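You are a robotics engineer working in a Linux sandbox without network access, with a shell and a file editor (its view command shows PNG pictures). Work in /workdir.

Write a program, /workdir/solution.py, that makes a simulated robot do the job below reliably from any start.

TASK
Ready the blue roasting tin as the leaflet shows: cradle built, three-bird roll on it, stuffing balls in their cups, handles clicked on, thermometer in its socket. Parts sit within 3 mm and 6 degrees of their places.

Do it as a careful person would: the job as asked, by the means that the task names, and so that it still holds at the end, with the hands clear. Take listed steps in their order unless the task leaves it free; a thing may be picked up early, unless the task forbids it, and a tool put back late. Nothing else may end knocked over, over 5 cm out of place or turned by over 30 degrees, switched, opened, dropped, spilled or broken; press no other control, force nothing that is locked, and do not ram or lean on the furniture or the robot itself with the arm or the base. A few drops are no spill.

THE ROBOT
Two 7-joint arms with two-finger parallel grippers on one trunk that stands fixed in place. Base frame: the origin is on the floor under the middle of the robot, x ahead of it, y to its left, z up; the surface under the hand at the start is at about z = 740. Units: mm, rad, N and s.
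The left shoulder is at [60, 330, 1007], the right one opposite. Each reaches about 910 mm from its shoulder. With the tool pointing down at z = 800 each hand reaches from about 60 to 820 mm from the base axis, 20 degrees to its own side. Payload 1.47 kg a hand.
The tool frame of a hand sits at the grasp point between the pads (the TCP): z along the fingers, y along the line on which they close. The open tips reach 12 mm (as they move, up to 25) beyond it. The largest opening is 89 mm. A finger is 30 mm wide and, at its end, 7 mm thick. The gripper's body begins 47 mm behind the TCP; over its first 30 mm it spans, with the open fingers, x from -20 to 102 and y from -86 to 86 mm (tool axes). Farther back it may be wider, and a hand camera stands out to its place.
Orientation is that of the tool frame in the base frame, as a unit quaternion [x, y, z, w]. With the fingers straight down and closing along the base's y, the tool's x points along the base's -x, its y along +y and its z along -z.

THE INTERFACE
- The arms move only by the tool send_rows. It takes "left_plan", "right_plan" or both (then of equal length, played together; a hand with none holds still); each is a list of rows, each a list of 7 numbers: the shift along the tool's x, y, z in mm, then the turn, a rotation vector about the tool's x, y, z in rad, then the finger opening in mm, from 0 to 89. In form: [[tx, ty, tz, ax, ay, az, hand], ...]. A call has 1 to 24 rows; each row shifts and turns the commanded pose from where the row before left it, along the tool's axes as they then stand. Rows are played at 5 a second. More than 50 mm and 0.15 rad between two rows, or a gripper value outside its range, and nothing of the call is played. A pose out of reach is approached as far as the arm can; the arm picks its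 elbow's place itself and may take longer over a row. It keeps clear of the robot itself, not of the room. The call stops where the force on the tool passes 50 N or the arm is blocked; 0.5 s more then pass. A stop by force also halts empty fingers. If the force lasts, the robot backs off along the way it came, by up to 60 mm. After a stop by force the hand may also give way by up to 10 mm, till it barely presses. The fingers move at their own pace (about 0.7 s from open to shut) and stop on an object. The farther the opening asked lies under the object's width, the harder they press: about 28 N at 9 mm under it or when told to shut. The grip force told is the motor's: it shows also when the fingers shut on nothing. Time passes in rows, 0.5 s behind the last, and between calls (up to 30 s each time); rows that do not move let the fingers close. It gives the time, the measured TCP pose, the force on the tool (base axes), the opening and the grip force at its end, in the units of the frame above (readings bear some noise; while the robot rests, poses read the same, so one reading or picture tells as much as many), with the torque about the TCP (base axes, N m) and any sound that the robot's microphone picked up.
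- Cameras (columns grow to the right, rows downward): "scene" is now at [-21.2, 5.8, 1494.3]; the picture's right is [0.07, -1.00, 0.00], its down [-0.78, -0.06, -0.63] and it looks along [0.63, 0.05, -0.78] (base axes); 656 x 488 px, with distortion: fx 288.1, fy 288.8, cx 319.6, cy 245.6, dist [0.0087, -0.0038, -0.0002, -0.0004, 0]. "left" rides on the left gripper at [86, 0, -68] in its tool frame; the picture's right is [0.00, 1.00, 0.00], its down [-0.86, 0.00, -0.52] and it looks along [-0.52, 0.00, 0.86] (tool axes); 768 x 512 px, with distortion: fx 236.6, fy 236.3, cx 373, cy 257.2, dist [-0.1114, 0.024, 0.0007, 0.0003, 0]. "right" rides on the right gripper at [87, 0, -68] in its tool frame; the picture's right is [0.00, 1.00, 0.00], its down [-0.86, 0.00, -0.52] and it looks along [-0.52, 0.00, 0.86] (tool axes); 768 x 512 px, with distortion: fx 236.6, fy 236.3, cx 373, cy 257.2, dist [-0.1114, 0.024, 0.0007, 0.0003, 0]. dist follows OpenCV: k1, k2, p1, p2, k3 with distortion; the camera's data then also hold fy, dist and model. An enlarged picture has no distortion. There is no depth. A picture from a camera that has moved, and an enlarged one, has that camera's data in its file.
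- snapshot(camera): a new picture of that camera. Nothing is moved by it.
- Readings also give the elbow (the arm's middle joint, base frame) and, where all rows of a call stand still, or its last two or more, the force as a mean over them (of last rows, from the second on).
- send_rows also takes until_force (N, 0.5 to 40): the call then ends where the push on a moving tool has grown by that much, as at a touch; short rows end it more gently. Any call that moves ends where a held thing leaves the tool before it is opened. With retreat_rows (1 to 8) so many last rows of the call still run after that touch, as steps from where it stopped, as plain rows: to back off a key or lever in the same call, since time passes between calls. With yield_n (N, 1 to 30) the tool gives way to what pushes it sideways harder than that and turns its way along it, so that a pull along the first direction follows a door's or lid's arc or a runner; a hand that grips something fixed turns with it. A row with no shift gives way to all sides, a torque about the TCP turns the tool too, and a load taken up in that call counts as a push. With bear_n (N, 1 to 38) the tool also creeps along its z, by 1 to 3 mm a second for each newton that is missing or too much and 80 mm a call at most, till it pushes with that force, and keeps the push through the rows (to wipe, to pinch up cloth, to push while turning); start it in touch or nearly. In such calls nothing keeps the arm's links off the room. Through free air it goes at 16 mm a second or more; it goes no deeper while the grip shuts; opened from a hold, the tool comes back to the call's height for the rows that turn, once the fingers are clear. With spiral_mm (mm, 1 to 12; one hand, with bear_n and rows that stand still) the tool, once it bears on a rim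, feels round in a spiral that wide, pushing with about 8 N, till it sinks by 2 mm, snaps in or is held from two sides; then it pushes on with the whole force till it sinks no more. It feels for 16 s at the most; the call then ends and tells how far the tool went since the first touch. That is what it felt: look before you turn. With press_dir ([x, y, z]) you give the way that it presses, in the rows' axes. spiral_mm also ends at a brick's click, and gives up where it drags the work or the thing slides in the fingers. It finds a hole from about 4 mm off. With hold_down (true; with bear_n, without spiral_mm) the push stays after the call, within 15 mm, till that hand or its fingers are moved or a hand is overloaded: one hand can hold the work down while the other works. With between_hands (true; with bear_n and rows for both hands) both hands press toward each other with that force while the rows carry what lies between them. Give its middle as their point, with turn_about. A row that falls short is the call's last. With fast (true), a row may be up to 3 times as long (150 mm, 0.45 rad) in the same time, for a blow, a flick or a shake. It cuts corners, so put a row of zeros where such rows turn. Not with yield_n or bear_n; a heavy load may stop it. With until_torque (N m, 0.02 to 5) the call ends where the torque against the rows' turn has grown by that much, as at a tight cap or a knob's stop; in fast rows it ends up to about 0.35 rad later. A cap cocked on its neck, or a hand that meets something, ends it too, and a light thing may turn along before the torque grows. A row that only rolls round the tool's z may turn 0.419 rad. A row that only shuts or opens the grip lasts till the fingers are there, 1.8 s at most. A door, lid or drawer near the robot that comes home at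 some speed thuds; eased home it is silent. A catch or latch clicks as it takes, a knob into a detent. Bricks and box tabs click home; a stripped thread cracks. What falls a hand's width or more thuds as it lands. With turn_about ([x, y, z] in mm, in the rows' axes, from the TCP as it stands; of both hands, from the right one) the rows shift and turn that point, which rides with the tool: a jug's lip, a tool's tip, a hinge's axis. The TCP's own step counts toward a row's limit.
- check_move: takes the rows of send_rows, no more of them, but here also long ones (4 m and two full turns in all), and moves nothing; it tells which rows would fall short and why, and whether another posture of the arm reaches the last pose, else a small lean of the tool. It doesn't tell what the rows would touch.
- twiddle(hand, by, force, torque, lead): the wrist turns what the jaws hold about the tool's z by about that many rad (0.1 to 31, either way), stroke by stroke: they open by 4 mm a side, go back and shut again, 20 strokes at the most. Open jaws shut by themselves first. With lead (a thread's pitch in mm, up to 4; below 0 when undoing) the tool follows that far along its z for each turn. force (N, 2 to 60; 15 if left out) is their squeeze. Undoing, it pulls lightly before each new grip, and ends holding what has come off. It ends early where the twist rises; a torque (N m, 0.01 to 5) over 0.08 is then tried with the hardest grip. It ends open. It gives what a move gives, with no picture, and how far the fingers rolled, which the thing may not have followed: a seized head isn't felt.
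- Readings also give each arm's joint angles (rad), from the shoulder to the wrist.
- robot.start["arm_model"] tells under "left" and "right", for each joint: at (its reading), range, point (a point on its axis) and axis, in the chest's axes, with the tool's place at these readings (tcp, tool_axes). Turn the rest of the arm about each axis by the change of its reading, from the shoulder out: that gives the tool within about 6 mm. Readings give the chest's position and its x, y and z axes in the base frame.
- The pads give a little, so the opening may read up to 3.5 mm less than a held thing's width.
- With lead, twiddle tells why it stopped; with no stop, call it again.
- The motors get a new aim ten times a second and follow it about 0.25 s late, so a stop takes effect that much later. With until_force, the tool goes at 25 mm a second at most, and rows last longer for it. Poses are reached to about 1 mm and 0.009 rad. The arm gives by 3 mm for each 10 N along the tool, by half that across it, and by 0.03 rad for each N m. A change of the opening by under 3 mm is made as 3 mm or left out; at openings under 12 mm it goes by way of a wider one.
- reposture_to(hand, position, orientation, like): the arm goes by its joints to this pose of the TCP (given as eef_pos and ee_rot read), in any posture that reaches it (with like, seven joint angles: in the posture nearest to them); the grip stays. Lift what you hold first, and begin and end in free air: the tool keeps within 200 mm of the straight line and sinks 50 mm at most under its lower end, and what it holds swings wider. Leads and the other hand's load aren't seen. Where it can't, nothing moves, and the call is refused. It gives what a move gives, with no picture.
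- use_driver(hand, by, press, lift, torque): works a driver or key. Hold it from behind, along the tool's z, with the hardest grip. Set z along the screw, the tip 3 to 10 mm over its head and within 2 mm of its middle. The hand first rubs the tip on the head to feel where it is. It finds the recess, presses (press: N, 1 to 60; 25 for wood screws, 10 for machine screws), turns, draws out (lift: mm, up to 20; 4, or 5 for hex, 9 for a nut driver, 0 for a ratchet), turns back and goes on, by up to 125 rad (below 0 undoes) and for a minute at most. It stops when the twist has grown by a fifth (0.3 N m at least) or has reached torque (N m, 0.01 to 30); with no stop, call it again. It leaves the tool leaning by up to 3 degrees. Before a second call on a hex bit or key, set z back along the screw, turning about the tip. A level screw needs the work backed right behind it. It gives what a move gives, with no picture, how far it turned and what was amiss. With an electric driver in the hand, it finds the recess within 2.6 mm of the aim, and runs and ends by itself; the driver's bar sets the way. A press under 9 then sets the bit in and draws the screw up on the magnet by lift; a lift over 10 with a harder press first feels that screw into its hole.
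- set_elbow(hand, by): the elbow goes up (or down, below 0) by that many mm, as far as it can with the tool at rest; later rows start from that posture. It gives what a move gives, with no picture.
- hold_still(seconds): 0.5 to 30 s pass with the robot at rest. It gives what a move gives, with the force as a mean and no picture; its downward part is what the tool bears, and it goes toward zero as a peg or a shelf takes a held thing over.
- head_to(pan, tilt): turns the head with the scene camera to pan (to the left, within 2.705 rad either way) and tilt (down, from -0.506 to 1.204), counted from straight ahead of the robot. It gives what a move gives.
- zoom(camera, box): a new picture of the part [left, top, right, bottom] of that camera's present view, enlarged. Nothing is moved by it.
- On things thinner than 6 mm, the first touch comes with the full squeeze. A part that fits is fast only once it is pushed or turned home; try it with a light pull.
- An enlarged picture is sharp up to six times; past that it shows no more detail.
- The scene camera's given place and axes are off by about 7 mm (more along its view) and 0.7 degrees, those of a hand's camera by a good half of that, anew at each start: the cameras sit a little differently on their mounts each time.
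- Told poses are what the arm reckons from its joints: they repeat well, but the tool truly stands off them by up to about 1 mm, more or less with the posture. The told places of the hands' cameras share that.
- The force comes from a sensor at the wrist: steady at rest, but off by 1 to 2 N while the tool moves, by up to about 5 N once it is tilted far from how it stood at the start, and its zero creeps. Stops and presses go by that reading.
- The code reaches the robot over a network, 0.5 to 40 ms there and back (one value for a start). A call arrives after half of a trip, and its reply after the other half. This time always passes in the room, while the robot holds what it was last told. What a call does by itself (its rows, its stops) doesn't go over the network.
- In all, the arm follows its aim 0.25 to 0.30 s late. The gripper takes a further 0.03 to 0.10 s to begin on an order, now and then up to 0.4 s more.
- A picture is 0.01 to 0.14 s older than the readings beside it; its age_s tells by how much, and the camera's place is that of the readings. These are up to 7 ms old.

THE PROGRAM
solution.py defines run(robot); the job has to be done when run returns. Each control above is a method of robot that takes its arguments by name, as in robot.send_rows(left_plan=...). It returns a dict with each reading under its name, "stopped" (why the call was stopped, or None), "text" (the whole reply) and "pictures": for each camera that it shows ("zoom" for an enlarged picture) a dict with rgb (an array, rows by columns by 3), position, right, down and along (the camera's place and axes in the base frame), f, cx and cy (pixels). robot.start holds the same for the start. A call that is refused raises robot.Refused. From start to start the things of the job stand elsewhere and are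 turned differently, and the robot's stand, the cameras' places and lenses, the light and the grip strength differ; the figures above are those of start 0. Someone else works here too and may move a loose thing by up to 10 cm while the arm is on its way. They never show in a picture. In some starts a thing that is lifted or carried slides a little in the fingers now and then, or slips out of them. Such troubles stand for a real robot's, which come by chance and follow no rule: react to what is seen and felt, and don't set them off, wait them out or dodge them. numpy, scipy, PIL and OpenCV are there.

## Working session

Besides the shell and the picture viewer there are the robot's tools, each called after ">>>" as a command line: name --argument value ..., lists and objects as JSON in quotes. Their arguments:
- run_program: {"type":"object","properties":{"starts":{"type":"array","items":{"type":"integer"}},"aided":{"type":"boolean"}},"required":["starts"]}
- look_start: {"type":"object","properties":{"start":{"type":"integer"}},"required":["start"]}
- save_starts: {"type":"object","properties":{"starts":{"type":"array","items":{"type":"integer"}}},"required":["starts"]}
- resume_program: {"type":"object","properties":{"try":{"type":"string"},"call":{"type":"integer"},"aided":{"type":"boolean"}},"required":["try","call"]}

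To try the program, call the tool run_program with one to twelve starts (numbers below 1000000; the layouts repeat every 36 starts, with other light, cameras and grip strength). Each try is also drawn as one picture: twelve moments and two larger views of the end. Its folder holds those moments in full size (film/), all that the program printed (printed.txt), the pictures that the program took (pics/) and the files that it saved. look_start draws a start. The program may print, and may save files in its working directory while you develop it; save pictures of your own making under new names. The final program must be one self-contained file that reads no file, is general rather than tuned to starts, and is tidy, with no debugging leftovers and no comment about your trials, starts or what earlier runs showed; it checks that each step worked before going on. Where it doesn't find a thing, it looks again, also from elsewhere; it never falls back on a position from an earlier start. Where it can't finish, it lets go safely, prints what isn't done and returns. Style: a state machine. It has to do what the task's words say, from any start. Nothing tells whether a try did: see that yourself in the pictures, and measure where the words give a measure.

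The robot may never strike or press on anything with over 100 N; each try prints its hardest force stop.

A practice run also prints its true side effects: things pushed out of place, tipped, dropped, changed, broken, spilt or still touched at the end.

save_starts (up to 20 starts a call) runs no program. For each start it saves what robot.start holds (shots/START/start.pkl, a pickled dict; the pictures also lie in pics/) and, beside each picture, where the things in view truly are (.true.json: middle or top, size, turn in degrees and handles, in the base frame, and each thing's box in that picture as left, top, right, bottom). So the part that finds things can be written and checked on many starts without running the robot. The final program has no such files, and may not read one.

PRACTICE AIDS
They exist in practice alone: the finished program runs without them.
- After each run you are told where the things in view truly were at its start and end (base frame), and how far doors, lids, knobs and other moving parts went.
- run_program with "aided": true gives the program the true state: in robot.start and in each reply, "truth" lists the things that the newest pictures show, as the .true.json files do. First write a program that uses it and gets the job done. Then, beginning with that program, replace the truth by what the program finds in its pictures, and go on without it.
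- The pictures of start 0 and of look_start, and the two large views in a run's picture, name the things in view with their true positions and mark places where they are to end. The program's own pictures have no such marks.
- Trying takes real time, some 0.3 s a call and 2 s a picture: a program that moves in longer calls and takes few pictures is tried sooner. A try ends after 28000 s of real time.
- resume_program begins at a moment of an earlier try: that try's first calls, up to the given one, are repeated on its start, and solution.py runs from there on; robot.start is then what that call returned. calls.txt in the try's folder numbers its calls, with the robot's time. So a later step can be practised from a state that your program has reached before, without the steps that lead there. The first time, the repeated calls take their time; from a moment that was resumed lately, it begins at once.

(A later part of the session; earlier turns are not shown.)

```bash
cd /workdir; cat src/60_world.py
```

```text
# ---------------------------------------------------------------- what is known about the table

class Setback(Exception):
    """A step didn't work out."""


class World:
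    """Poses are in the base frame, but that of the held part is in the tool frame.

    doubts are finds that a close look did not bear out. sightings counts close looks at the tin where it now stands."""

    def __init__(self, hands=()):
        self.hands, self.steps = hands, leaflet_steps()
        self.room = self.tin = self.tray = self.stand = self.held = None
        self.leaflets, self.racks, self.loose, self.doubts = [], {}, [], []
        self.lumps, self.cached, self.sightings = np.zeros((0, 3)), (None, None), 0

    @property
    def places(self):
        return [place for step in self.steps for place in step]

    @property
    def placed(self):
        return [place.part for place in self.places if place.part]

    def due(self):
        """The next place to fill: of the empty ones in the first unfinished step, the hardest to reach."""
        def distance(place):
            return min(np.linalg.norm((self.tin.pose @ place.pose)[:3, 3] - shoulder(side)) for side in (1, -1))

        empty = ([place for place in step if not place.part] for step in self.steps)
        return max(next(filter(None, empty), []), key=distance, default=None)

    def missing(self, kind):
        return kind.count - sum(thing.kind is kind for thing in (*self.placed, *self.loose, self.held) if thing)

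    def mistakes(self):
        return [thing for thing in self.doubts if sum(overlap(thing, other) for other in self.doubts) > 1]

    def things(self, without=None):
        things = self.room, *self.leaflets, *self.racks.values(), self.tin, self.tray, self.stand, *self.placed, *self.loose
        return [thing for thing in things if thing and thing is not without]

    def clutter(self, without=None):
        things = self.things(without)
        state = (len(self.lumps), *(thing.pose.tobytes() for thing in things))
        if state != self.cached[0]:
            self.cached = state, Clutter(np.concatenate([self.lumps] + [thing.skin for thing in things]))
        return self.cached[1]

    def bounds(self):
        """The corners of the part of the table on which the kit may lie."""
        return self.room.pose[:2, 3] + [10, -980], self.room.pose[:2, 3] + [770, -10]

    def in_tin(self, point):
        return (np.abs(carry(inverse(self.tin.pose), point)[:2]) < (148, 108)).all()

    def floor(self, point):
        on_tray = self.tray and (np.abs(carry(inverse(self.tray.pose), point)[:2]) < 116).all()
        return TABLE + TIN_FLOOR * bool(on_tray or self.in_tin(point))

    def move_tin(self, T):
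        self.tin.pose = flat(*T[:2, 3], TABLE, yaw_of(T))
        for place in self.places:
            if place.part:
                place.part.pose = self.tin.pose @ place.pose

    def shade(self, pictures, thing):
        """Tells the pictures what may stand between them and the thing."""
        near = [other for other in self.things(thing) if np.linalg.norm(other.pose[:3, 3] - thing.pose[:3, 3]) < 290]
        for picture in pictures:
            picture.screens = [*picture.fingers, *(solid for other in near for solid in other.solids)]
            if self.held and picture.fingers and thing.kind not in (self.held.kind, self.held.kind.squashed):
                picture.screens += list(self.held.kind.shape.solids_at(picture.tool @ self.held.pose))

    def fit(self, pictures, thing, *spans):
        """The thing's pose by close pictures, or None if they don't bear it out. A later span has to fit clearly better."""
        kind, best, needed = thing.kind, None, thing.kind.proof
        self.shade(pictures, thing)
        for span in spans:
            T, proof = kind.locate(pictures, thing.pose, span)
            log("  fit", kind.name, pv(T), "moved", untwist(inverse(thing.pose) @ T), "proof", proof)  #dev
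            _FITS.append((kind.name, [p.number for p in pictures], [p.pose for p in pictures], T, proof))  #dev
            if proof > needed:
                best, needed = T, proof + 0.07
        return best

    def find_room(self, view):
        T, proof = locate([view.picture], ROOM.shape, flat(230, 570, TABLE, 0), [150, 170, 0, 0, 0, 0], 1.5)
        board, board_proof = locate([view.picture], LEAFLET.shape, T @ shift(608, -430), [100, 100, 0, 0, 0, 3], 1.5)
        log("room", pv(T), proof, "leaflet", pv(board), board_proof)  #dev
        if proof < 0.2 or board_proof < 0.4:
            raise Setback("the table's edges or the leaflet are not in sight")
        self.room = Thing(ROOM, T)
        self.leaflets = [Thing(LEAFLET, board), Thing(LEAFLET, board @ shift(-12, -715))]

    def find_tin(self, view):
        if self.tin and self.in_view(view, self.tin, 1.5):
            return
        found = view.hunt(TIN, *self.bounds(), wipe=False)
        if not found:
            raise Setback("the tin is not in sight")
        ends, self.sightings = [found[0].pose @ flip for flip in HALF_TURNS], 0
        if self.placed:
            self.move_tin(min(ends, key=lambda T: apart(T, self.tin.pose)[1]))
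        else:
            self.tin = Thing(TIN, max(ends, key=lambda T: support([view.picture], TIN.shape, T)))
        log("tin", pv(self.tin.pose))  #dev

    def share_shown(self, pictures, thing):
        """How much of the thing's outline is in these pictures and not hidden by something else."""
        def count(framed):
            return sum(len(picture.outline(thing.kind.shape, thing.pose, framed=framed)[0]) for picture in pictures)

        self.shade(pictures, thing)
        shown = count(True)
        for picture in pictures:
            picture.screens = []
        return shown / max(count(False), 1)

    def in_view(self, view, thing, share):
        """Whether the view shows the thing about where it is thought to be, with that share of the usual proof."""
        self.shade([view.whole], thing)
        proof = locate([view.whole], thing.kind.shape, thing.pose, level_span(thing.pose, 5, 0), 1.0)[1]
        log("  in view", thing.kind.name, pv(thing.pose), proof)  #dev
        return bool(proof > share * thing.kind.proof)

    def forget_absent(self, view):
        self.loose = [thing for thing in self.loose
                      if self.share_shown([view.whole], thing) < 0.5 or self.in_view(view, thing, 0.7)]

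    def hunt(self, view, kind, count=1):
        things = view.hunt(kind, *self.bounds(), count, self.loose + self.mistakes()) if count > 0 else []
        for thing in things:
            height = thing.pose[2, 3] + self.floor(thing.pose[:3, 3]) - TABLE
            thing.pose[:3, 3] = view.picture.at_height(view.picture.project(thing.pose[:3, 3]), height)
            log("  found", kind.name, pv(thing.pose))  #dev
        return things

    def find_parts(self, view):
        """Adds the loose parts that the view shows clearly to those that are known. Returns spots that need a close look."""
        for thing in (*self.leaflets, self.tin, *self.placed, *self.loose):
            view.cover(thing)
        self.tray = self.tray or next(iter(view.hunt(TRAY, *self.bounds(), wipe=False)), None)
        self.stand = self.stand or next(iter(self.hunt(view, STAND)), None)
        if self.stand:
            view.cover(self.stand)
        for kind in (ROLL, BALL, HANDLE):
            self.loose += self.hunt(view, kind, self.missing(kind))
        for kind, rack in RACKS.items():
            for row in self.hunt(view, rack.row, self.missing(kind) // kind.count):
                self.racks[kind] = Thing(rack.kind, row.pose)
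                self.loose += [Thing(kind, row.pose @ slot) for slot in rack.slots]
        hints = [thing for kind in RACKS for thing in self.hunt(view, kind, self.missing(kind))]
        for thing in filter(None, (self.tray, *self.racks.values())):
            view.cover(thing)
        lumps = view.lumps()
        self.lumps = lumps[lumps[:, 0] > self.bounds()[0][0]]
        view.wipe(morph(view.masks["tinted"] | view.masks["brown"], cv2.MORPH_DILATE, 9))
        if self.missing(THERMOMETER):
            hints += filter(None, [self.stand, *self.hunt(view, THERMOMETER)])
        return [thing.pose[:3, 3] for thing in hints]

    def verify(self, pictures, place, tolerance):
        """Measures a part against its place. One that is off counts as loose again, and one that isn't seen as lost."""
        thing = place.part
        spans = [[6, 6, 1, 0, 0, 0]] if thing.kind is BALL else [[6, 6, 0, 0, 0, 3], [6, 6, 6, 3, 3, 3]]
        T = self.fit(pictures, thing, *spans)
        log("placed", thing.kind.name, None if T is None else untwist(inverse(thing.pose) @ T))  #dev
        if T is not None:
            miss = np.linalg.norm((T - thing.pose)[:3, 3] * [1, 1, 0.6])
            if miss < tolerance or thing.kind is HANDLE:
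                return True
            thing.pose = T
            self.loose.append(thing)
        place.part = None
        return False

    def verify_shown(self, pictures, kinds):
        for place in self.places:
            if place.part and place.kind in kinds and self.share_shown(pictures, place.part) > 0.65:
                self.verify(pictures, place, 3.0)

    def adopt(self):
        """Counts loose parts as placed that already sit in a place of the present step."""
        step = next((step for step in self.steps if not all(place.part for place in step)), [])
        for place, thing in itertools.product(step, self.loose):
            if not place.part and thing.kind is place.kind and thing.kind is not HANDLE and thing in self.loose:
                twins = self.tin.pose @ place.pose @ np.array(place.kind.twins)
                if any(distance < 1.5 and angle < 8 for distance, angle in (apart(T, thing.pose) for T in twins)):
                    self.loose.remove(thing)
                    place.part = thing

    def take_stock(self, pictures):
        """Checks the known parts against close pictures; those that have gone count as missing."""
        for thing in list(self.loose):
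            if self.share_shown(pictures, thing) > 0.65:
                T = self.fit(pictures, thing, level_span(thing.pose, 6, 4, 2, 1))
                if T is None:
                    self.loose.remove(thing)
                else:
                    thing.pose = T

    def find_strays(self, pictures, point, kind):
        """Adds the missing parts of a kind that these close pictures of the table round point show."""
        while self.missing(kind):
            found = strays(self, pictures, point, kind)
            log("strays", kind.name, [(pv(t.pose), round(float(p), 2)) for t, p in found[:4]])  #dev
            if not found or found[0][1] < kind.proof + 0.05:
                return
            thing = found[0][0]
            _FITS.append((kind.name, [p.number for p in pictures], [p.pose for p in pictures], thing.pose, found[0][1]))  #dev
            self.loose.append(thing)
            self.lumps = self.lumps[cKDTree(thing.skin[:, :2]).query(self.lumps[:, :2])[0] > 25]


def strays(world, pictures, point, kind):
    """Things of a kind that would account for what the known things leave unexplained, with their proof, the best first."""
    known = world.things()
    for picture in pictures:
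        picture.screens = [*picture.fingers, *(solid for board in world.leaflets for solid in board.solids)]
    rests = [T for some in kind.rests.values() for T in some] + list(kind.tumbles)
    rests += [inverse(shift(0, 0, TABLE)) @ shift(0, 0, TABLE + 68)] * (kind is THERMOMETER)
    views = [picture.without(known) for picture in pictures]
    leads = []
    for picture in pictures:
        view = Overview(from_above([picture], point - 260, point + 260))
        view.picture.screens = picture.screens
        view.picture = view.picture.without(known)
        view.free = view.free.copy()
        for board in world.leaflets:
            view.cover(board)
        leads += view.leads(kind, kind.colour or "edges", rests, point[:2] - 190, point[:2] + 190, True)[:12]
    tried = {}
    for _, T in sorted(leads, key=lambda lead: -lead[0]):
        if len(tried) < 8 and not any(apart(T, other)[0] < 10 and apart(T, other)[1] < 15 for other in tried.values()):
            S, proof = kind.locate(views, T, level_span(T, 12, 6, 20, 12), 1.0)
            tried[Thing(kind, S), proof] = T
    others = world.loose + world.placed + world.mistakes()
    return sorted(((thing, proof) for thing, proof in tried
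                   if not any(other.kind is kind and apart(other.pose, thing.pose)[0] < 5 for other in others)),
                  key=lambda find: -find[1])
```

```bash
cd /workdir; cat src/80_job.py
```

```text
# ---------------------------------------------------------------- the job

PATIENCE, TOLERANCE = 8, 1.9
PATIENCE = 5  #dev
ROUND_THE_TIN = [(0, 0), (-240, 130), (-240, -130), (0, 280), (0, -280), (170, 130), (170, -130), (-240, 360), (-240, -360)]
PROBES = [(0.0, 0.0)] + [radius * turn(Z, angle)[:2, 0] for radius, step in ((1.6, 60), (3.1, 36))
                         for angle in range(0, 360, step)]


class State(Enum):
    START = auto()
    CALIBRATE = auto()
    SURVEY = auto()
    SEARCH = auto()
    CHOOSE = auto()
    AIM = auto()
    DRAG = auto()
    GRASP = auto()
    LIFT = auto()
    CARRY = auto()
    SEAT = auto()
    RELEASE = auto()
    CHECK = auto()
    INSPECT = auto()
    RECOVER = auto()
    FINISH = auto()
    DONE = auto()


def round_about(thing, margin):
    """Points that frame a thing in a picture."""
    skin = thing.kind.shape.skin
    return carry(thing.pose, list(itertools.product(*zip(skin.min(0) - margin, skin.max(0) + margin))))


def squared_up(T):
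    """The pose (tool frame) of a part, once the pads have centred it and pressed its sides flat against them."""
    normal = T[:3, np.abs(T[1, :3]).argmax()]
    out = twist([0, 0, 0, *np.degrees(np.cross(normal * np.sign(normal[1]), Y))]) @ T
    out[:3, 3] = T[:3, 3]
    return out


class Job:
    """The state machine. Each state is a method that returns the next state; a Setback leads to RECOVER.

    setbacks are counted since the last part went in. seen is the held part's pose as the hand's camera last had it.
    leads are spots at which a missing part may be."""

    def __init__(self, robot):
        self.robot = robot
        self.hands = [Hand(robot, "left"), Hand(robot, "right")]
        self.scene = Camera(robot, "scene")
        self.world = World(tuple(self.hands))
        self.move = self.seen = self.trouble = None
        self.calibrated, self.inspections, self.leads, self.setbacks = False, [], [], 0

    def run(self, state=State.START):
        while state is not State.DONE:
            log("==", state.name); checkpoint(self, state)  #dev
            try:
                state = getattr(self, state.name.lower())()
            except Exception as setback:
                if not isinstance(setback, Setback): import traceback; traceback.print_exc()  #dev
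                log("SETBACK", setback); print("setback in", state.name, setback)  #dev
                self.trouble, state = setback, State.FINISH if state is State.RECOVER else State.RECOVER

    # ------------------------------------------------------------ moving and looking

    @property
    def hand(self):
        return self.hands[0]

    def use(self, hand):
        """Makes this the working hand, with the other one out of the way."""
        if hand is not self.hand:
            self.park()
            self.world.move_tin(self.world.tin.pose @ inverse(self.hand.bias) @ hand.bias)
            self.hands.reverse()

    def swing(self, goal):
        if not self.hand.swing_to(goal):
            raise Setback("the arm was stopped on its way")

    def park(self):
        if not self.hand.parked:
            self.travel(self.hand.gate)
            self.swing(self.hand.rest)
            self.hand.parked = True

    def travel(self, goal):
        """Takes the working hand to goal on a clear path, and brings an elbow that has drifted back up."""
        hand, held, clutter = self.hand, self.world.held, self.world.clutter()
        if hand.parked:
            hand.parked = False
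            self.swing(hand.gate)
        legs = plan_path(hand, goal, clutter, carry(held.pose, held.kind.shape.skin[::2]) if held else None)
        if legs is None:
            raise Setback("there is no clear way for the arm")
        if not hand.follow(legs, 160 if held else 220):
            raise Setback("the arm was stopped on its way")
        drift = np.linalg.norm(hand.elbow - posture(hand.side, goal)[1])
        if drift > np.clip(clutter.round_arm(hand.side, goal) - 20, 25, 70):
            hand.swing_to(goal)

    def overview(self):
        self.park()
        pose, pictures = camera_pose(self.scene.lens), []
        for xs, ys in itertools.product(((150, 530), (530, 930)), ((-520, -140), (-140, 240), (240, 640))):
            pictures.append(self.scene.picture(pose, list(itertools.product(xs, ys, (TABLE, TABLE + 40)))))
        return Overview(from_above(pictures, (120, -560), (1000, 700)))

    def beside(self, hover, step):
        """A free pose about step (tool axes) from hover, on either side; hover itself if there is none."""
        hand, clutter = self.hand, self.world.clutter()
        poses = (raised(hover, up) @ shift(*np.multiply(step, share)) for up in (0, 20) for share in (1, -1, 0.6, -0.6))
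        return next((T for T in poses if strain(hand.side, T) < 9 and clutter.round(hand.side, T, hand.opening) > 12),
                    hover)

    def look(self, points, *poses):
        pictures = []
        for T in poses:
            if T is not self.hand.aim:
                self.travel(T)
            pictures.append(self.hand.picture(points))
        return pictures

    def find_tin_in(self, picture, span):
        T = self.world.fit([picture], self.world.tin, span)
        if T is None:
            raise Setback("the tin isn't where it was")
        return T

    def sight_tin(self, pictures):
        """Blends these pictures into what is known of the tin's pose (if it has moved, they alone count).

        The cameras' poses are then shifted to match, so that the pictures measure against the tin."""
        world = self.world
        T = world.fit(pictures, world.tin, [6, 6, 1, 0.2, 0.2, 2])
        if T is None or support(pictures, TIN.shape, T) < 0.45:
            raise Setback("the tin isn't where it was")
        change = untwist(inverse(world.tin.pose) @ T)
        world.sightings = 1 if np.linalg.norm(change[:2]) > 4 or abs(change[5]) > 1.2 else world.sightings + 1
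        world.move_tin(world.tin.pose @ twist(change * max(1 / world.sightings, 0.4)))
        for picture in pictures:
            picture.pose = world.tin.pose @ inverse(T) @ picture.pose

    # ------------------------------------------------------------ states: getting to know the table

    def start(self):
        for hand in self.hands:
            hand.parked = hand.parked or hand.swing_to(hand.rest)
        view = self.overview()
        self.world.find_room(view)
        self.world.find_tin(view)
        return State.CALIBRATE

    def calibrate(self):
        """Corrects the mounts of all cameras by their views of the tin."""
        world, tin, reckoned = self.world, self.world.tin, {}
        for hand in world.hands:
            self.use(hand)
            hand.opening, views = 89.0, []
            for distance, twist_by in ((280, 0), (240, 75), (240, -75)):
                T = viewpoint(hand, world.clutter(), tin.pose[:3, 3], distance, twist_by)
                if T is not None:
                    picture, = self.look(np.r_[round_about(tin, 25), carry(T, FINGERS.points)], T)
                    slide = 18 if views else 48
                    views.append((picture, self.find_tin_in(picture, [slide, slide, 16, 0.7, 0.7, 3])))
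                    world.move_tin(views[-1][1])
            if not views:
                raise Setback("the tin is out of reach")
            fingers = finger_views([picture for picture, _ in views])
            hand.camera.mount, off, tip = calibrate(
                (TIN.shape, [20, 20, 0, 0.2, 0.2, 3], [(picture, tin.pose, T) for picture, T in views]),
                (FINGERS, [0.3, 0.3, 0.3, 0, 0, 0], fingers))
            proofs = [support([picture], TIN.shape, tin.pose @ off) for picture, _ in views]
            proofs.append(np.mean([support([picture], FINGERS, tool @ tip) for picture, tool, _ in fingers]))
            log("mount", hand.name, untwist(hand.camera.mount), pv(tin.pose @ off), "tip", tip[:3, 3], np.round(proofs, 2))  #dev
            if min(proofs) < 0.45 or np.linalg.norm(tip[:3, 3]) > 5:
                raise Setback("the views of the tin and of the fingers don't agree")
            world.move_tin(tin.pose @ off)
            hand.move_tip(tip)
            reckoned[hand] = tin.pose
        for hand in world.hands:
            hand.bias = inverse(tin.pose) @ reckoned[hand]
        self.park()
        picture = self.scene.picture(camera_pose(self.scene.lens), round_about(tin, 50))
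        seen = self.find_tin_in(picture, [48, 48, 0, 0, 0, 3])
        self.scene.mount, _ = calibrate((TIN.shape, [0.3, 0.3, 0.3, 0.05, 0.05, 0.1], [(picture, tin.pose, seen)]))
        log("mount scene", untwist(self.scene.mount))  #dev
        self.calibrated, world.sightings = True, 1
        return State.SURVEY

    def survey(self):
        world, view = self.world, self.overview()
        world.find_room(view)
        world.find_tin(view)
        world.forget_absent(view)
        self.leads = world.find_parts(view)
        if self.setbacks:
            self.leads += list(world.tin.pose[:2, 3] + ROUND_THE_TIN)
        return State.CARRY if world.held else State.CHOOSE

    def search(self):
        """Looks at the next lead with a hand's camera from several sides, for all that is missing or has shifted."""
        world, point = self.world, np.r_[self.leads.pop(0)[:2], TABLE]
        for hand in sorted(self.hands, key=lambda hand: np.linalg.norm(point - shoulder(hand.side)) - 150 * (hand is self.hand)):
            poses = [viewpoint(hand, world.clutter(), point, 290, twist_by) for twist_by in (65, 0, -65)]
            poses = [T for T in poses if T is not None]
            if len(poses) > 1:
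                self.use(hand)
                hand.opening = 89.0
                pictures = self.look(point + list(itertools.product((-170, 170), (-170, 170), [0])), *poses)
                log("searching", point, [p.number for p in pictures]); _SEARCHES.append((_plain(self, {}, self.robot), point, [(p.number, p.pose, p.tool, p.fingers) for p in pictures])); pickle.dump(_SEARCHES, open("searches.pkl", "wb"))  #dev
                world.take_stock(pictures)
                for kind in PARTS:
                    world.find_strays(pictures, point, kind)
                break
        return State.CHOOSE

    def choose(self):
        world = self.world
        if self.leads and any(map(world.missing, PARTS)):
            return State.SEARCH
        world.adopt()
        place, self.leads = world.due(), []
        stage = place and place.kind
        if stage in (HANDLE, None) and stage not in self.inspections:
            self.inspections.append(stage)
            return State.INSPECT
        if not place:
            return State.FINISH
        if world.missing(place.kind):
            raise Setback(f"a {place.kind.name} is not in sight")
        things = [thing for thing in world.loose if thing.kind is place.kind]
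        astray = [thing for thing in things if world.in_tin(thing.pose[:3, 3])]
        self.move = plan_step(world, self.hands, astray or things, place) or plan_step(world, self.hands, things, place)
        if not self.move:
            self.lose_sight_of((astray or things)[0], "can't be brought to its place")
        log("move", self.move.hand.name, place.kind.name, pv(self.move.pick), "->", pv(self.move.put), self.move.place is not None)  #dev
        return State.AIM

    # ------------------------------------------------------------ states: taking a part

    def lose_sight_of(self, thing, why="isn't where it was"):
        self.world.loose.remove(thing)
        self.world.doubts.append(thing)
        self.leads.append(thing.pose[:3, 3])
        raise Setback(f"the {thing.kind.name} {why}")

    def aim(self):
        world, thing, hover = self.world, self.move.thing, backed(self.move.pick)
        self.use(self.move.hand)
        self.hand.opening = self.move.opening
        pictures = self.look(round_about(thing, 22), self.beside(hover, thing.kind.sidestep), hover)
        T = world.fit(pictures, thing, level_span(thing.pose, 10, 6, 3, 1), level_span(thing.pose, 6, 4, 6, 8))
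        if T is None:
            self.lose_sight_of(thing)
        thing.pose = T
        self.move = plan_step(world, [self.hand], [thing], world.due())
        if not self.move:
            return State.CHOOSE
        return State.GRASP if self.move.grip else State.DRAG

    def approach(self):
        """Brings the open fingers to the move's pick pose, with a last look at the part on the way."""
        hand, move, thing = self.hand, self.move, self.move.thing
        hand.opening = move.opening
        if max(apart(hand.aim, backed(move.pick))) > 8:
            self.travel(backed(move.pick))
        hand.go(backed(move.pick, 32))
        T = self.world.fit([hand.picture(round_about(thing, 15))], thing, level_span(thing.pose, 8, 5))
        if T is None or apart(T, thing.pose)[0] > 4:
            hand.go(backed(move.pick))
            self.lose_sight_of(thing)
        if hand.feel(move.pick, 15, 4):
            hand.go(backed(move.pick))
            hand.failures.append(move.pick)
            raise Setback("the fingers met something on their way down")

    def drag(self):
        hand, move = self.hand, self.move
        self.approach()
        hand.feel(move.put, 25, 8)
        move.thing.pose = hand.pose @ inverse(move.pick) @ move.thing.pose
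        hand.go(backed(hand.aim))
        return State.CHOOSE

    def grasp(self):
        world, hand, move, kind = self.world, self.hand, self.move, self.move.thing.kind
        self.approach()
        (hand.pinch if kind in (BALL, ROLL) else hand.open_to)(move.grip.width - kind.bite)
        if not self.gripping():
            hand.open_to(move.opening)
            hand.go(backed(move.pick))
            hand.failures.append(move.pick)
            raise Setback(f"the fingers missed the {kind.name}")
        world.loose.remove(move.thing)
        world.held = held = Thing(kind, inverse(hand.pose) @ move.pick @ inverse(move.grip.pose))
        log("held", untwist(held.pose @ move.grip.pose))  #dev
        held.pose[1, 3] = inverse(move.grip.pose)[1, 3]
        if kind in (FRAME, HANDLE):
            held.pose = squared_up(held.pose)
        if kind is not BALL:
            self.seen = self.fit_held(self.picture_held(), held.pose, (2.5, 1.5, 2.5), (0.7, 1.5, 0.7))
        return State.LIFT

    def gripping(self):
        return 2.5 < self.hand.gap < self.move.grip.width + 3 and self.hand.squeeze > 1

    def picture_held(self):
        held = self.world.held
        return self.hand.picture(round_about(Thing(held.kind, self.hand.pose @ held.pose), 10))

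    def fit_held(self, picture, pose, slides, turns):
        """The held part's pose in the tool frame as the picture has it, within slides and turns (tool axes) of pose."""
        kind, axes = self.world.held.kind, np.abs(pose[:3, :3].T).round(1)
        T = self.world.fit([picture], Thing(kind.squashed or kind, picture.tool @ pose), np.r_[axes @ slides, axes @ turns])
        if T is not None: log("  in hand", untwist(inverse(picture.tool) @ T @ self.move.grip.pose))  #dev
        return pose if T is None else inverse(picture.tool) @ T

    def has_slid(self):
        """Whether the held part has moved in the fingers since it was last seen; if so, its pose is corrected."""
        held = self.world.held
        if not self.gripping():
            raise Setback(f"the {held.kind.name} has slipped out of the fingers")
        if held.kind is BALL:
            return False
        picture, shape = self.picture_held(), (held.kind.squashed or held.kind).shape
        poses = [self.seen, self.fit_held(picture, self.seen, (5, 0, 5), (0, 5, 0)),
                 self.fit_held(picture, self.seen, (15, 0, 15), (0, 25, 0))]
        proofs = [support([picture], shape, picture.tool @ pose) for pose in poses]
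        log("  slid?", np.round(proofs, 2))  #dev
        now = poses[np.argmax(proofs - np.array([0, 0.08, 0.13]))]
        if now is self.seen:
            return False
        log("SLID", untwist(now @ inverse(self.seen))); print("slid", held.kind.name, untwist(now @ inverse(self.seen)).round(1))  #dev
        held.pose, self.seen = now @ inverse(self.seen) @ held.pose, now
        return True

    def lift(self):
        hand = self.hand
        if not hand.go(raised(hand.aim, 50), 60):
            raise Setback(f"the {self.world.held.kind.name} didn't come up")
        self.has_slid()
        return State.CARRY

    # ------------------------------------------------------------ states: putting it in its place

    def goal_aside(self):
        """Where to lay the held part down on the table, or None."""
        world, move, held = self.world, self.move, self.world.held
        planned = move.put @ inverse(move.grip.pose)
        for spots in ([planned] * move.shifts, rest_spots(world, Thing(held.kind, planned))):
            goals = [T @ twin for T in spots for twin in held.kind.twins]
            goal = plan_put(world, self.hand, move.grip.width, goals) if goals else None
            if goal is not None:
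                return goal
        return None

    def carry(self):
        world, hand, move, held = self.world, self.hand, self.move, self.world.held
        seat = None if move.grip.rough else plan_put(world, hand, move.grip.width, seats(world, world.due()))
        afresh = held.kind is not FRAME and self.setbacks % 3 == 2
        aside = self.goal_aside() if seat is None or afresh else None
        goal, move.place = (seat, world.due()) if aside is None else (aside, None)
        if goal is None:
            raise Setback(f"there is nowhere to put the {held.kind.name}")
        self.travel(raised(goal @ inverse(held.pose), 50))
        if move.place:
            on_tin = inverse(world.tin.pose) @ goal
            self.sight_tin([hand.picture(round_about(world.tin, 10))])
            goal = world.tin.pose @ on_tin
            if held.kind is HANDLE:
                goal = self.over_pegs(goal)
        if self.has_slid():
            return State.CARRY
        move.put = goal @ inverse(held.pose)
        return State.SEAT

    def over_pegs(self, goal):
        """A handle's goal, set over the pegs of its frame as they stand: a frame can lean in its slot."""
        world, hover = self.world, self.hand.aim
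        frame = min((part for part in world.placed if part.kind is FRAME), key=lambda part: apart(part.pose, goal)[0])
        pictures = self.look(round_about(frame, 8), self.beside(hover, (0, 45, 0)), self.beside(hover, (0, -45, 0)))
        self.travel(hover)
        T = world.fit(pictures, frame, [2, 2, 2, 0.3, 3, 0.6])
        if T is None:
            raise Setback("a frame isn't in its slot")
        return flat(*carry(T, (0, 0, 87)) - 4.3 * Z, yaw_of(goal) + wrap(yaw_of(T) - yaw_of(frame.pose)))

    def seat(self):
        hand, move, kind = self.hand, self.move, self.world.held.kind
        entry = move.place.entry if move.place else 3
        if move.place and kind is FRAME:
            self.tip_in()
        elif move.place and kind in (HANDLE, THERMOMETER):
            self.enter(raised(move.put, entry + 3), 9)
        elif move.place and kind is BALL:
            if self.enter(raised(move.put, 24), 19):
                hand.feel(raised(move.put, 5), 3, 2)
        else:
            hand.settle(raised(move.put, entry + 4))
        hand.feel(raised(hand.aim, move.put[2, 3] - hand.aim[2, 3] - 2.5), *{BALL: (3, 2), ROLL: (3, 3)}.get(kind, (5, 5)))
        height = hand.pose[2, 3] - move.put[2, 3]
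        log("seat height", height, "error", hand.pose[:2, 3] - move.put[:2, 3])  #dev
        if not self.gripping():
            raise Setback(f"the {kind.name} has slipped out of the fingers")
        if move.place and height > (4 if kind is FRAME else 7):
            hand.failures.append(move.put)
            raise Setback(f"the {kind.name} doesn't go down into its place")
        if move.place and kind is HANDLE and not (hand.snapped or hand.press(32) or self.is_fast()):
            raise Setback("the handle doesn't click on")
        if move.place and kind is THERMOMETER:
            deeper = (raised(move.put, -depth) for depth in (18, 12, 6))
            hand.feel(next((T for T in deeper if self.world.clutter().round_hand(T, hand.gap + 6) > 1.5), hand.aim), 8, 4)
        return State.RELEASE

    def enter(self, above, depth):
        """Lowers the held part from above by depth; where it is stopped, tries again to the side. True if it had to."""
        hand = self.hand
        for probe in PROBES:
            hand.settle(shift(*probe) @ above)
            if not hand.feel(raised(hand.aim, -depth), 3, 5):
                log("entered at", probe)  #dev
                return any(probe)
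            hand.go(raised(hand.aim, above[2, 3] - hand.aim[2, 3]), 30)
            if not self.gripping():
                break
        hand.failures.append(self.move.put)
        raise Setback(f"the {self.world.held.kind.name} doesn't find its way in")

    def tip_in(self):
        """Enters a frame in its slot: one corner first, along to the slot's end, and then the other corner."""
        hand, held = self.hand, self.world.held
        frame = self.move.put @ held.pose
        end = -np.sign(frame[:3, 1] @ (frame[:3, 3] - shoulder(hand.side)))

        def tool(inset, height, tilt):
            corner = shift(0, end * 57.8)
            return frame @ corner @ shift(0, -end * inset, height) @ turn(X, -end * tilt) @ inverse(held.pose @ corner)

        self.enter(tool(2.5, 23, 3.5), 8.5)
        correction = shift(*(hand.aim[:3, 3] - tool(2.5, 14.5, 3.5)[:3, 3]))
        hand.feel(correction @ tool(-1.5, 14.5, 3.5), 3, 2.5)
        correction = shift(*(hand.aim[:3, 3] - tool(0, 14.5, 3.5)[:3, 3]))
        hand.feel(correction @ tool(0, 14.5, 0), 6, 6)
        log("tipped in", correction[:3, 3], hand.pose[2, 3] - self.move.put[2, 3])  #dev

    def is_fast(self):
        """Tries the held part with a light pull."""
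        hand, aim = self.hand, self.hand.aim
        fast = hand.feel(raised(aim, 6), 3, 2.5)
        hand.feel(aim, 5, 10)
        return fast

    def release(self):
        world, hand, move = self.world, self.hand, self.move
        move.thing.pose, world.held = hand.pose @ world.held.pose, None
        hand.open_to(move.grip.width + move.thing.kind.slack)
        hand.go(backed(hand.aim, 25), 40)
        hand.go(backed(hand.aim, 45))
        if not move.place:
            world.loose.append(move.thing)
            self.setbacks += self.setbacks % 3 == 2
            return State.CHOOSE
        move.place.part = move.thing
        world.move_tin(world.tin.pose)
        return State.CHECK

    def check(self):
        hover, place = self.hand.aim, self.move.place
        pictures = self.look(round_about(self.world.tin, 10), hover, self.beside(hover, place.kind.sidestep))
        self.sight_tin(pictures)
        if not self.world.verify(pictures, place, TOLERANCE + 0.2 * self.setbacks):
            self.leads.append(self.world.tin.pose[:3, 3])
            raise Setback(f"the {place.kind.name} doesn't sit right")
        self.setbacks = 0
        return State.CHOOSE

    def inspect(self):
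        """Another look at the food, which only lies in its places and could have been shifted by later steps."""
        world, hand = self.world, self.hand
        poses = (viewpoint(hand, world.clutter(), carry(world.tin.pose, (x, 0, 20)), 250) for x in (-50, 50))
        pictures = self.look(round_about(world.tin, 10), *(T for T in poses if T is not None))
        if pictures:
            self.sight_tin(pictures)
            world.verify_shown(pictures, (ROLL, BALL))
            self.leads.append(world.tin.pose[:3, 3])
        return State.CHOOSE

    # ------------------------------------------------------------ states: trouble, and the end

    def recover(self):
        world, hand = self.world, self.hand
        self.setbacks += 1
        if world.held and not self.gripping():
            print("LOST", world.held.kind.name, hand.pose[:3, 3].round(), _CALLS[0]); log("LOST", world.held.kind.name)  #dev
            world.held, self.leads = None, [hand.pose[:3, 3]]
        if not hand.parked and hand.aim[2, 3] < TABLE + 150:
            hand.feel(within_reach(hand.side, raised(hand.aim, 40)), 25, 15)
        if self.setbacks > PATIENCE:
            return State.FINISH
        if not self.calibrated:
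            return State.START
        return State.CHOOSE if self.leads and not world.held else State.SURVEY

    def finish(self):
        world, hand = self.world, self.hand
        if world.held:
            with suppress(Exception):
                goal = self.goal_aside()
                self.travel(tool_pose((*free_spots(world)[0], 900), 0) if goal is None
                            else raised(goal @ inverse(world.held.pose), 30))
            with suppress(Exception):
                if not hand.parked:
                    hand.feel(raised(hand.aim, TABLE - carry(hand.aim, world.held.skin)[:, 2].min()), 15, 4)
                    hand.open_to(self.move.opening)
                    hand.go(backed(hand.aim))
                    world.held = None
        with suppress(Exception):
            self.park()
        undone = Counter(place.kind.name for place in world.places if not place.part)
        if undone:
            print(f"Stopped because {self.trouble}. Not in place:", ", ".join(f"{n} x {name}" for name, n in undone.items()))
        return State.DONE


def run(robot):
    Job(robot).run()
```

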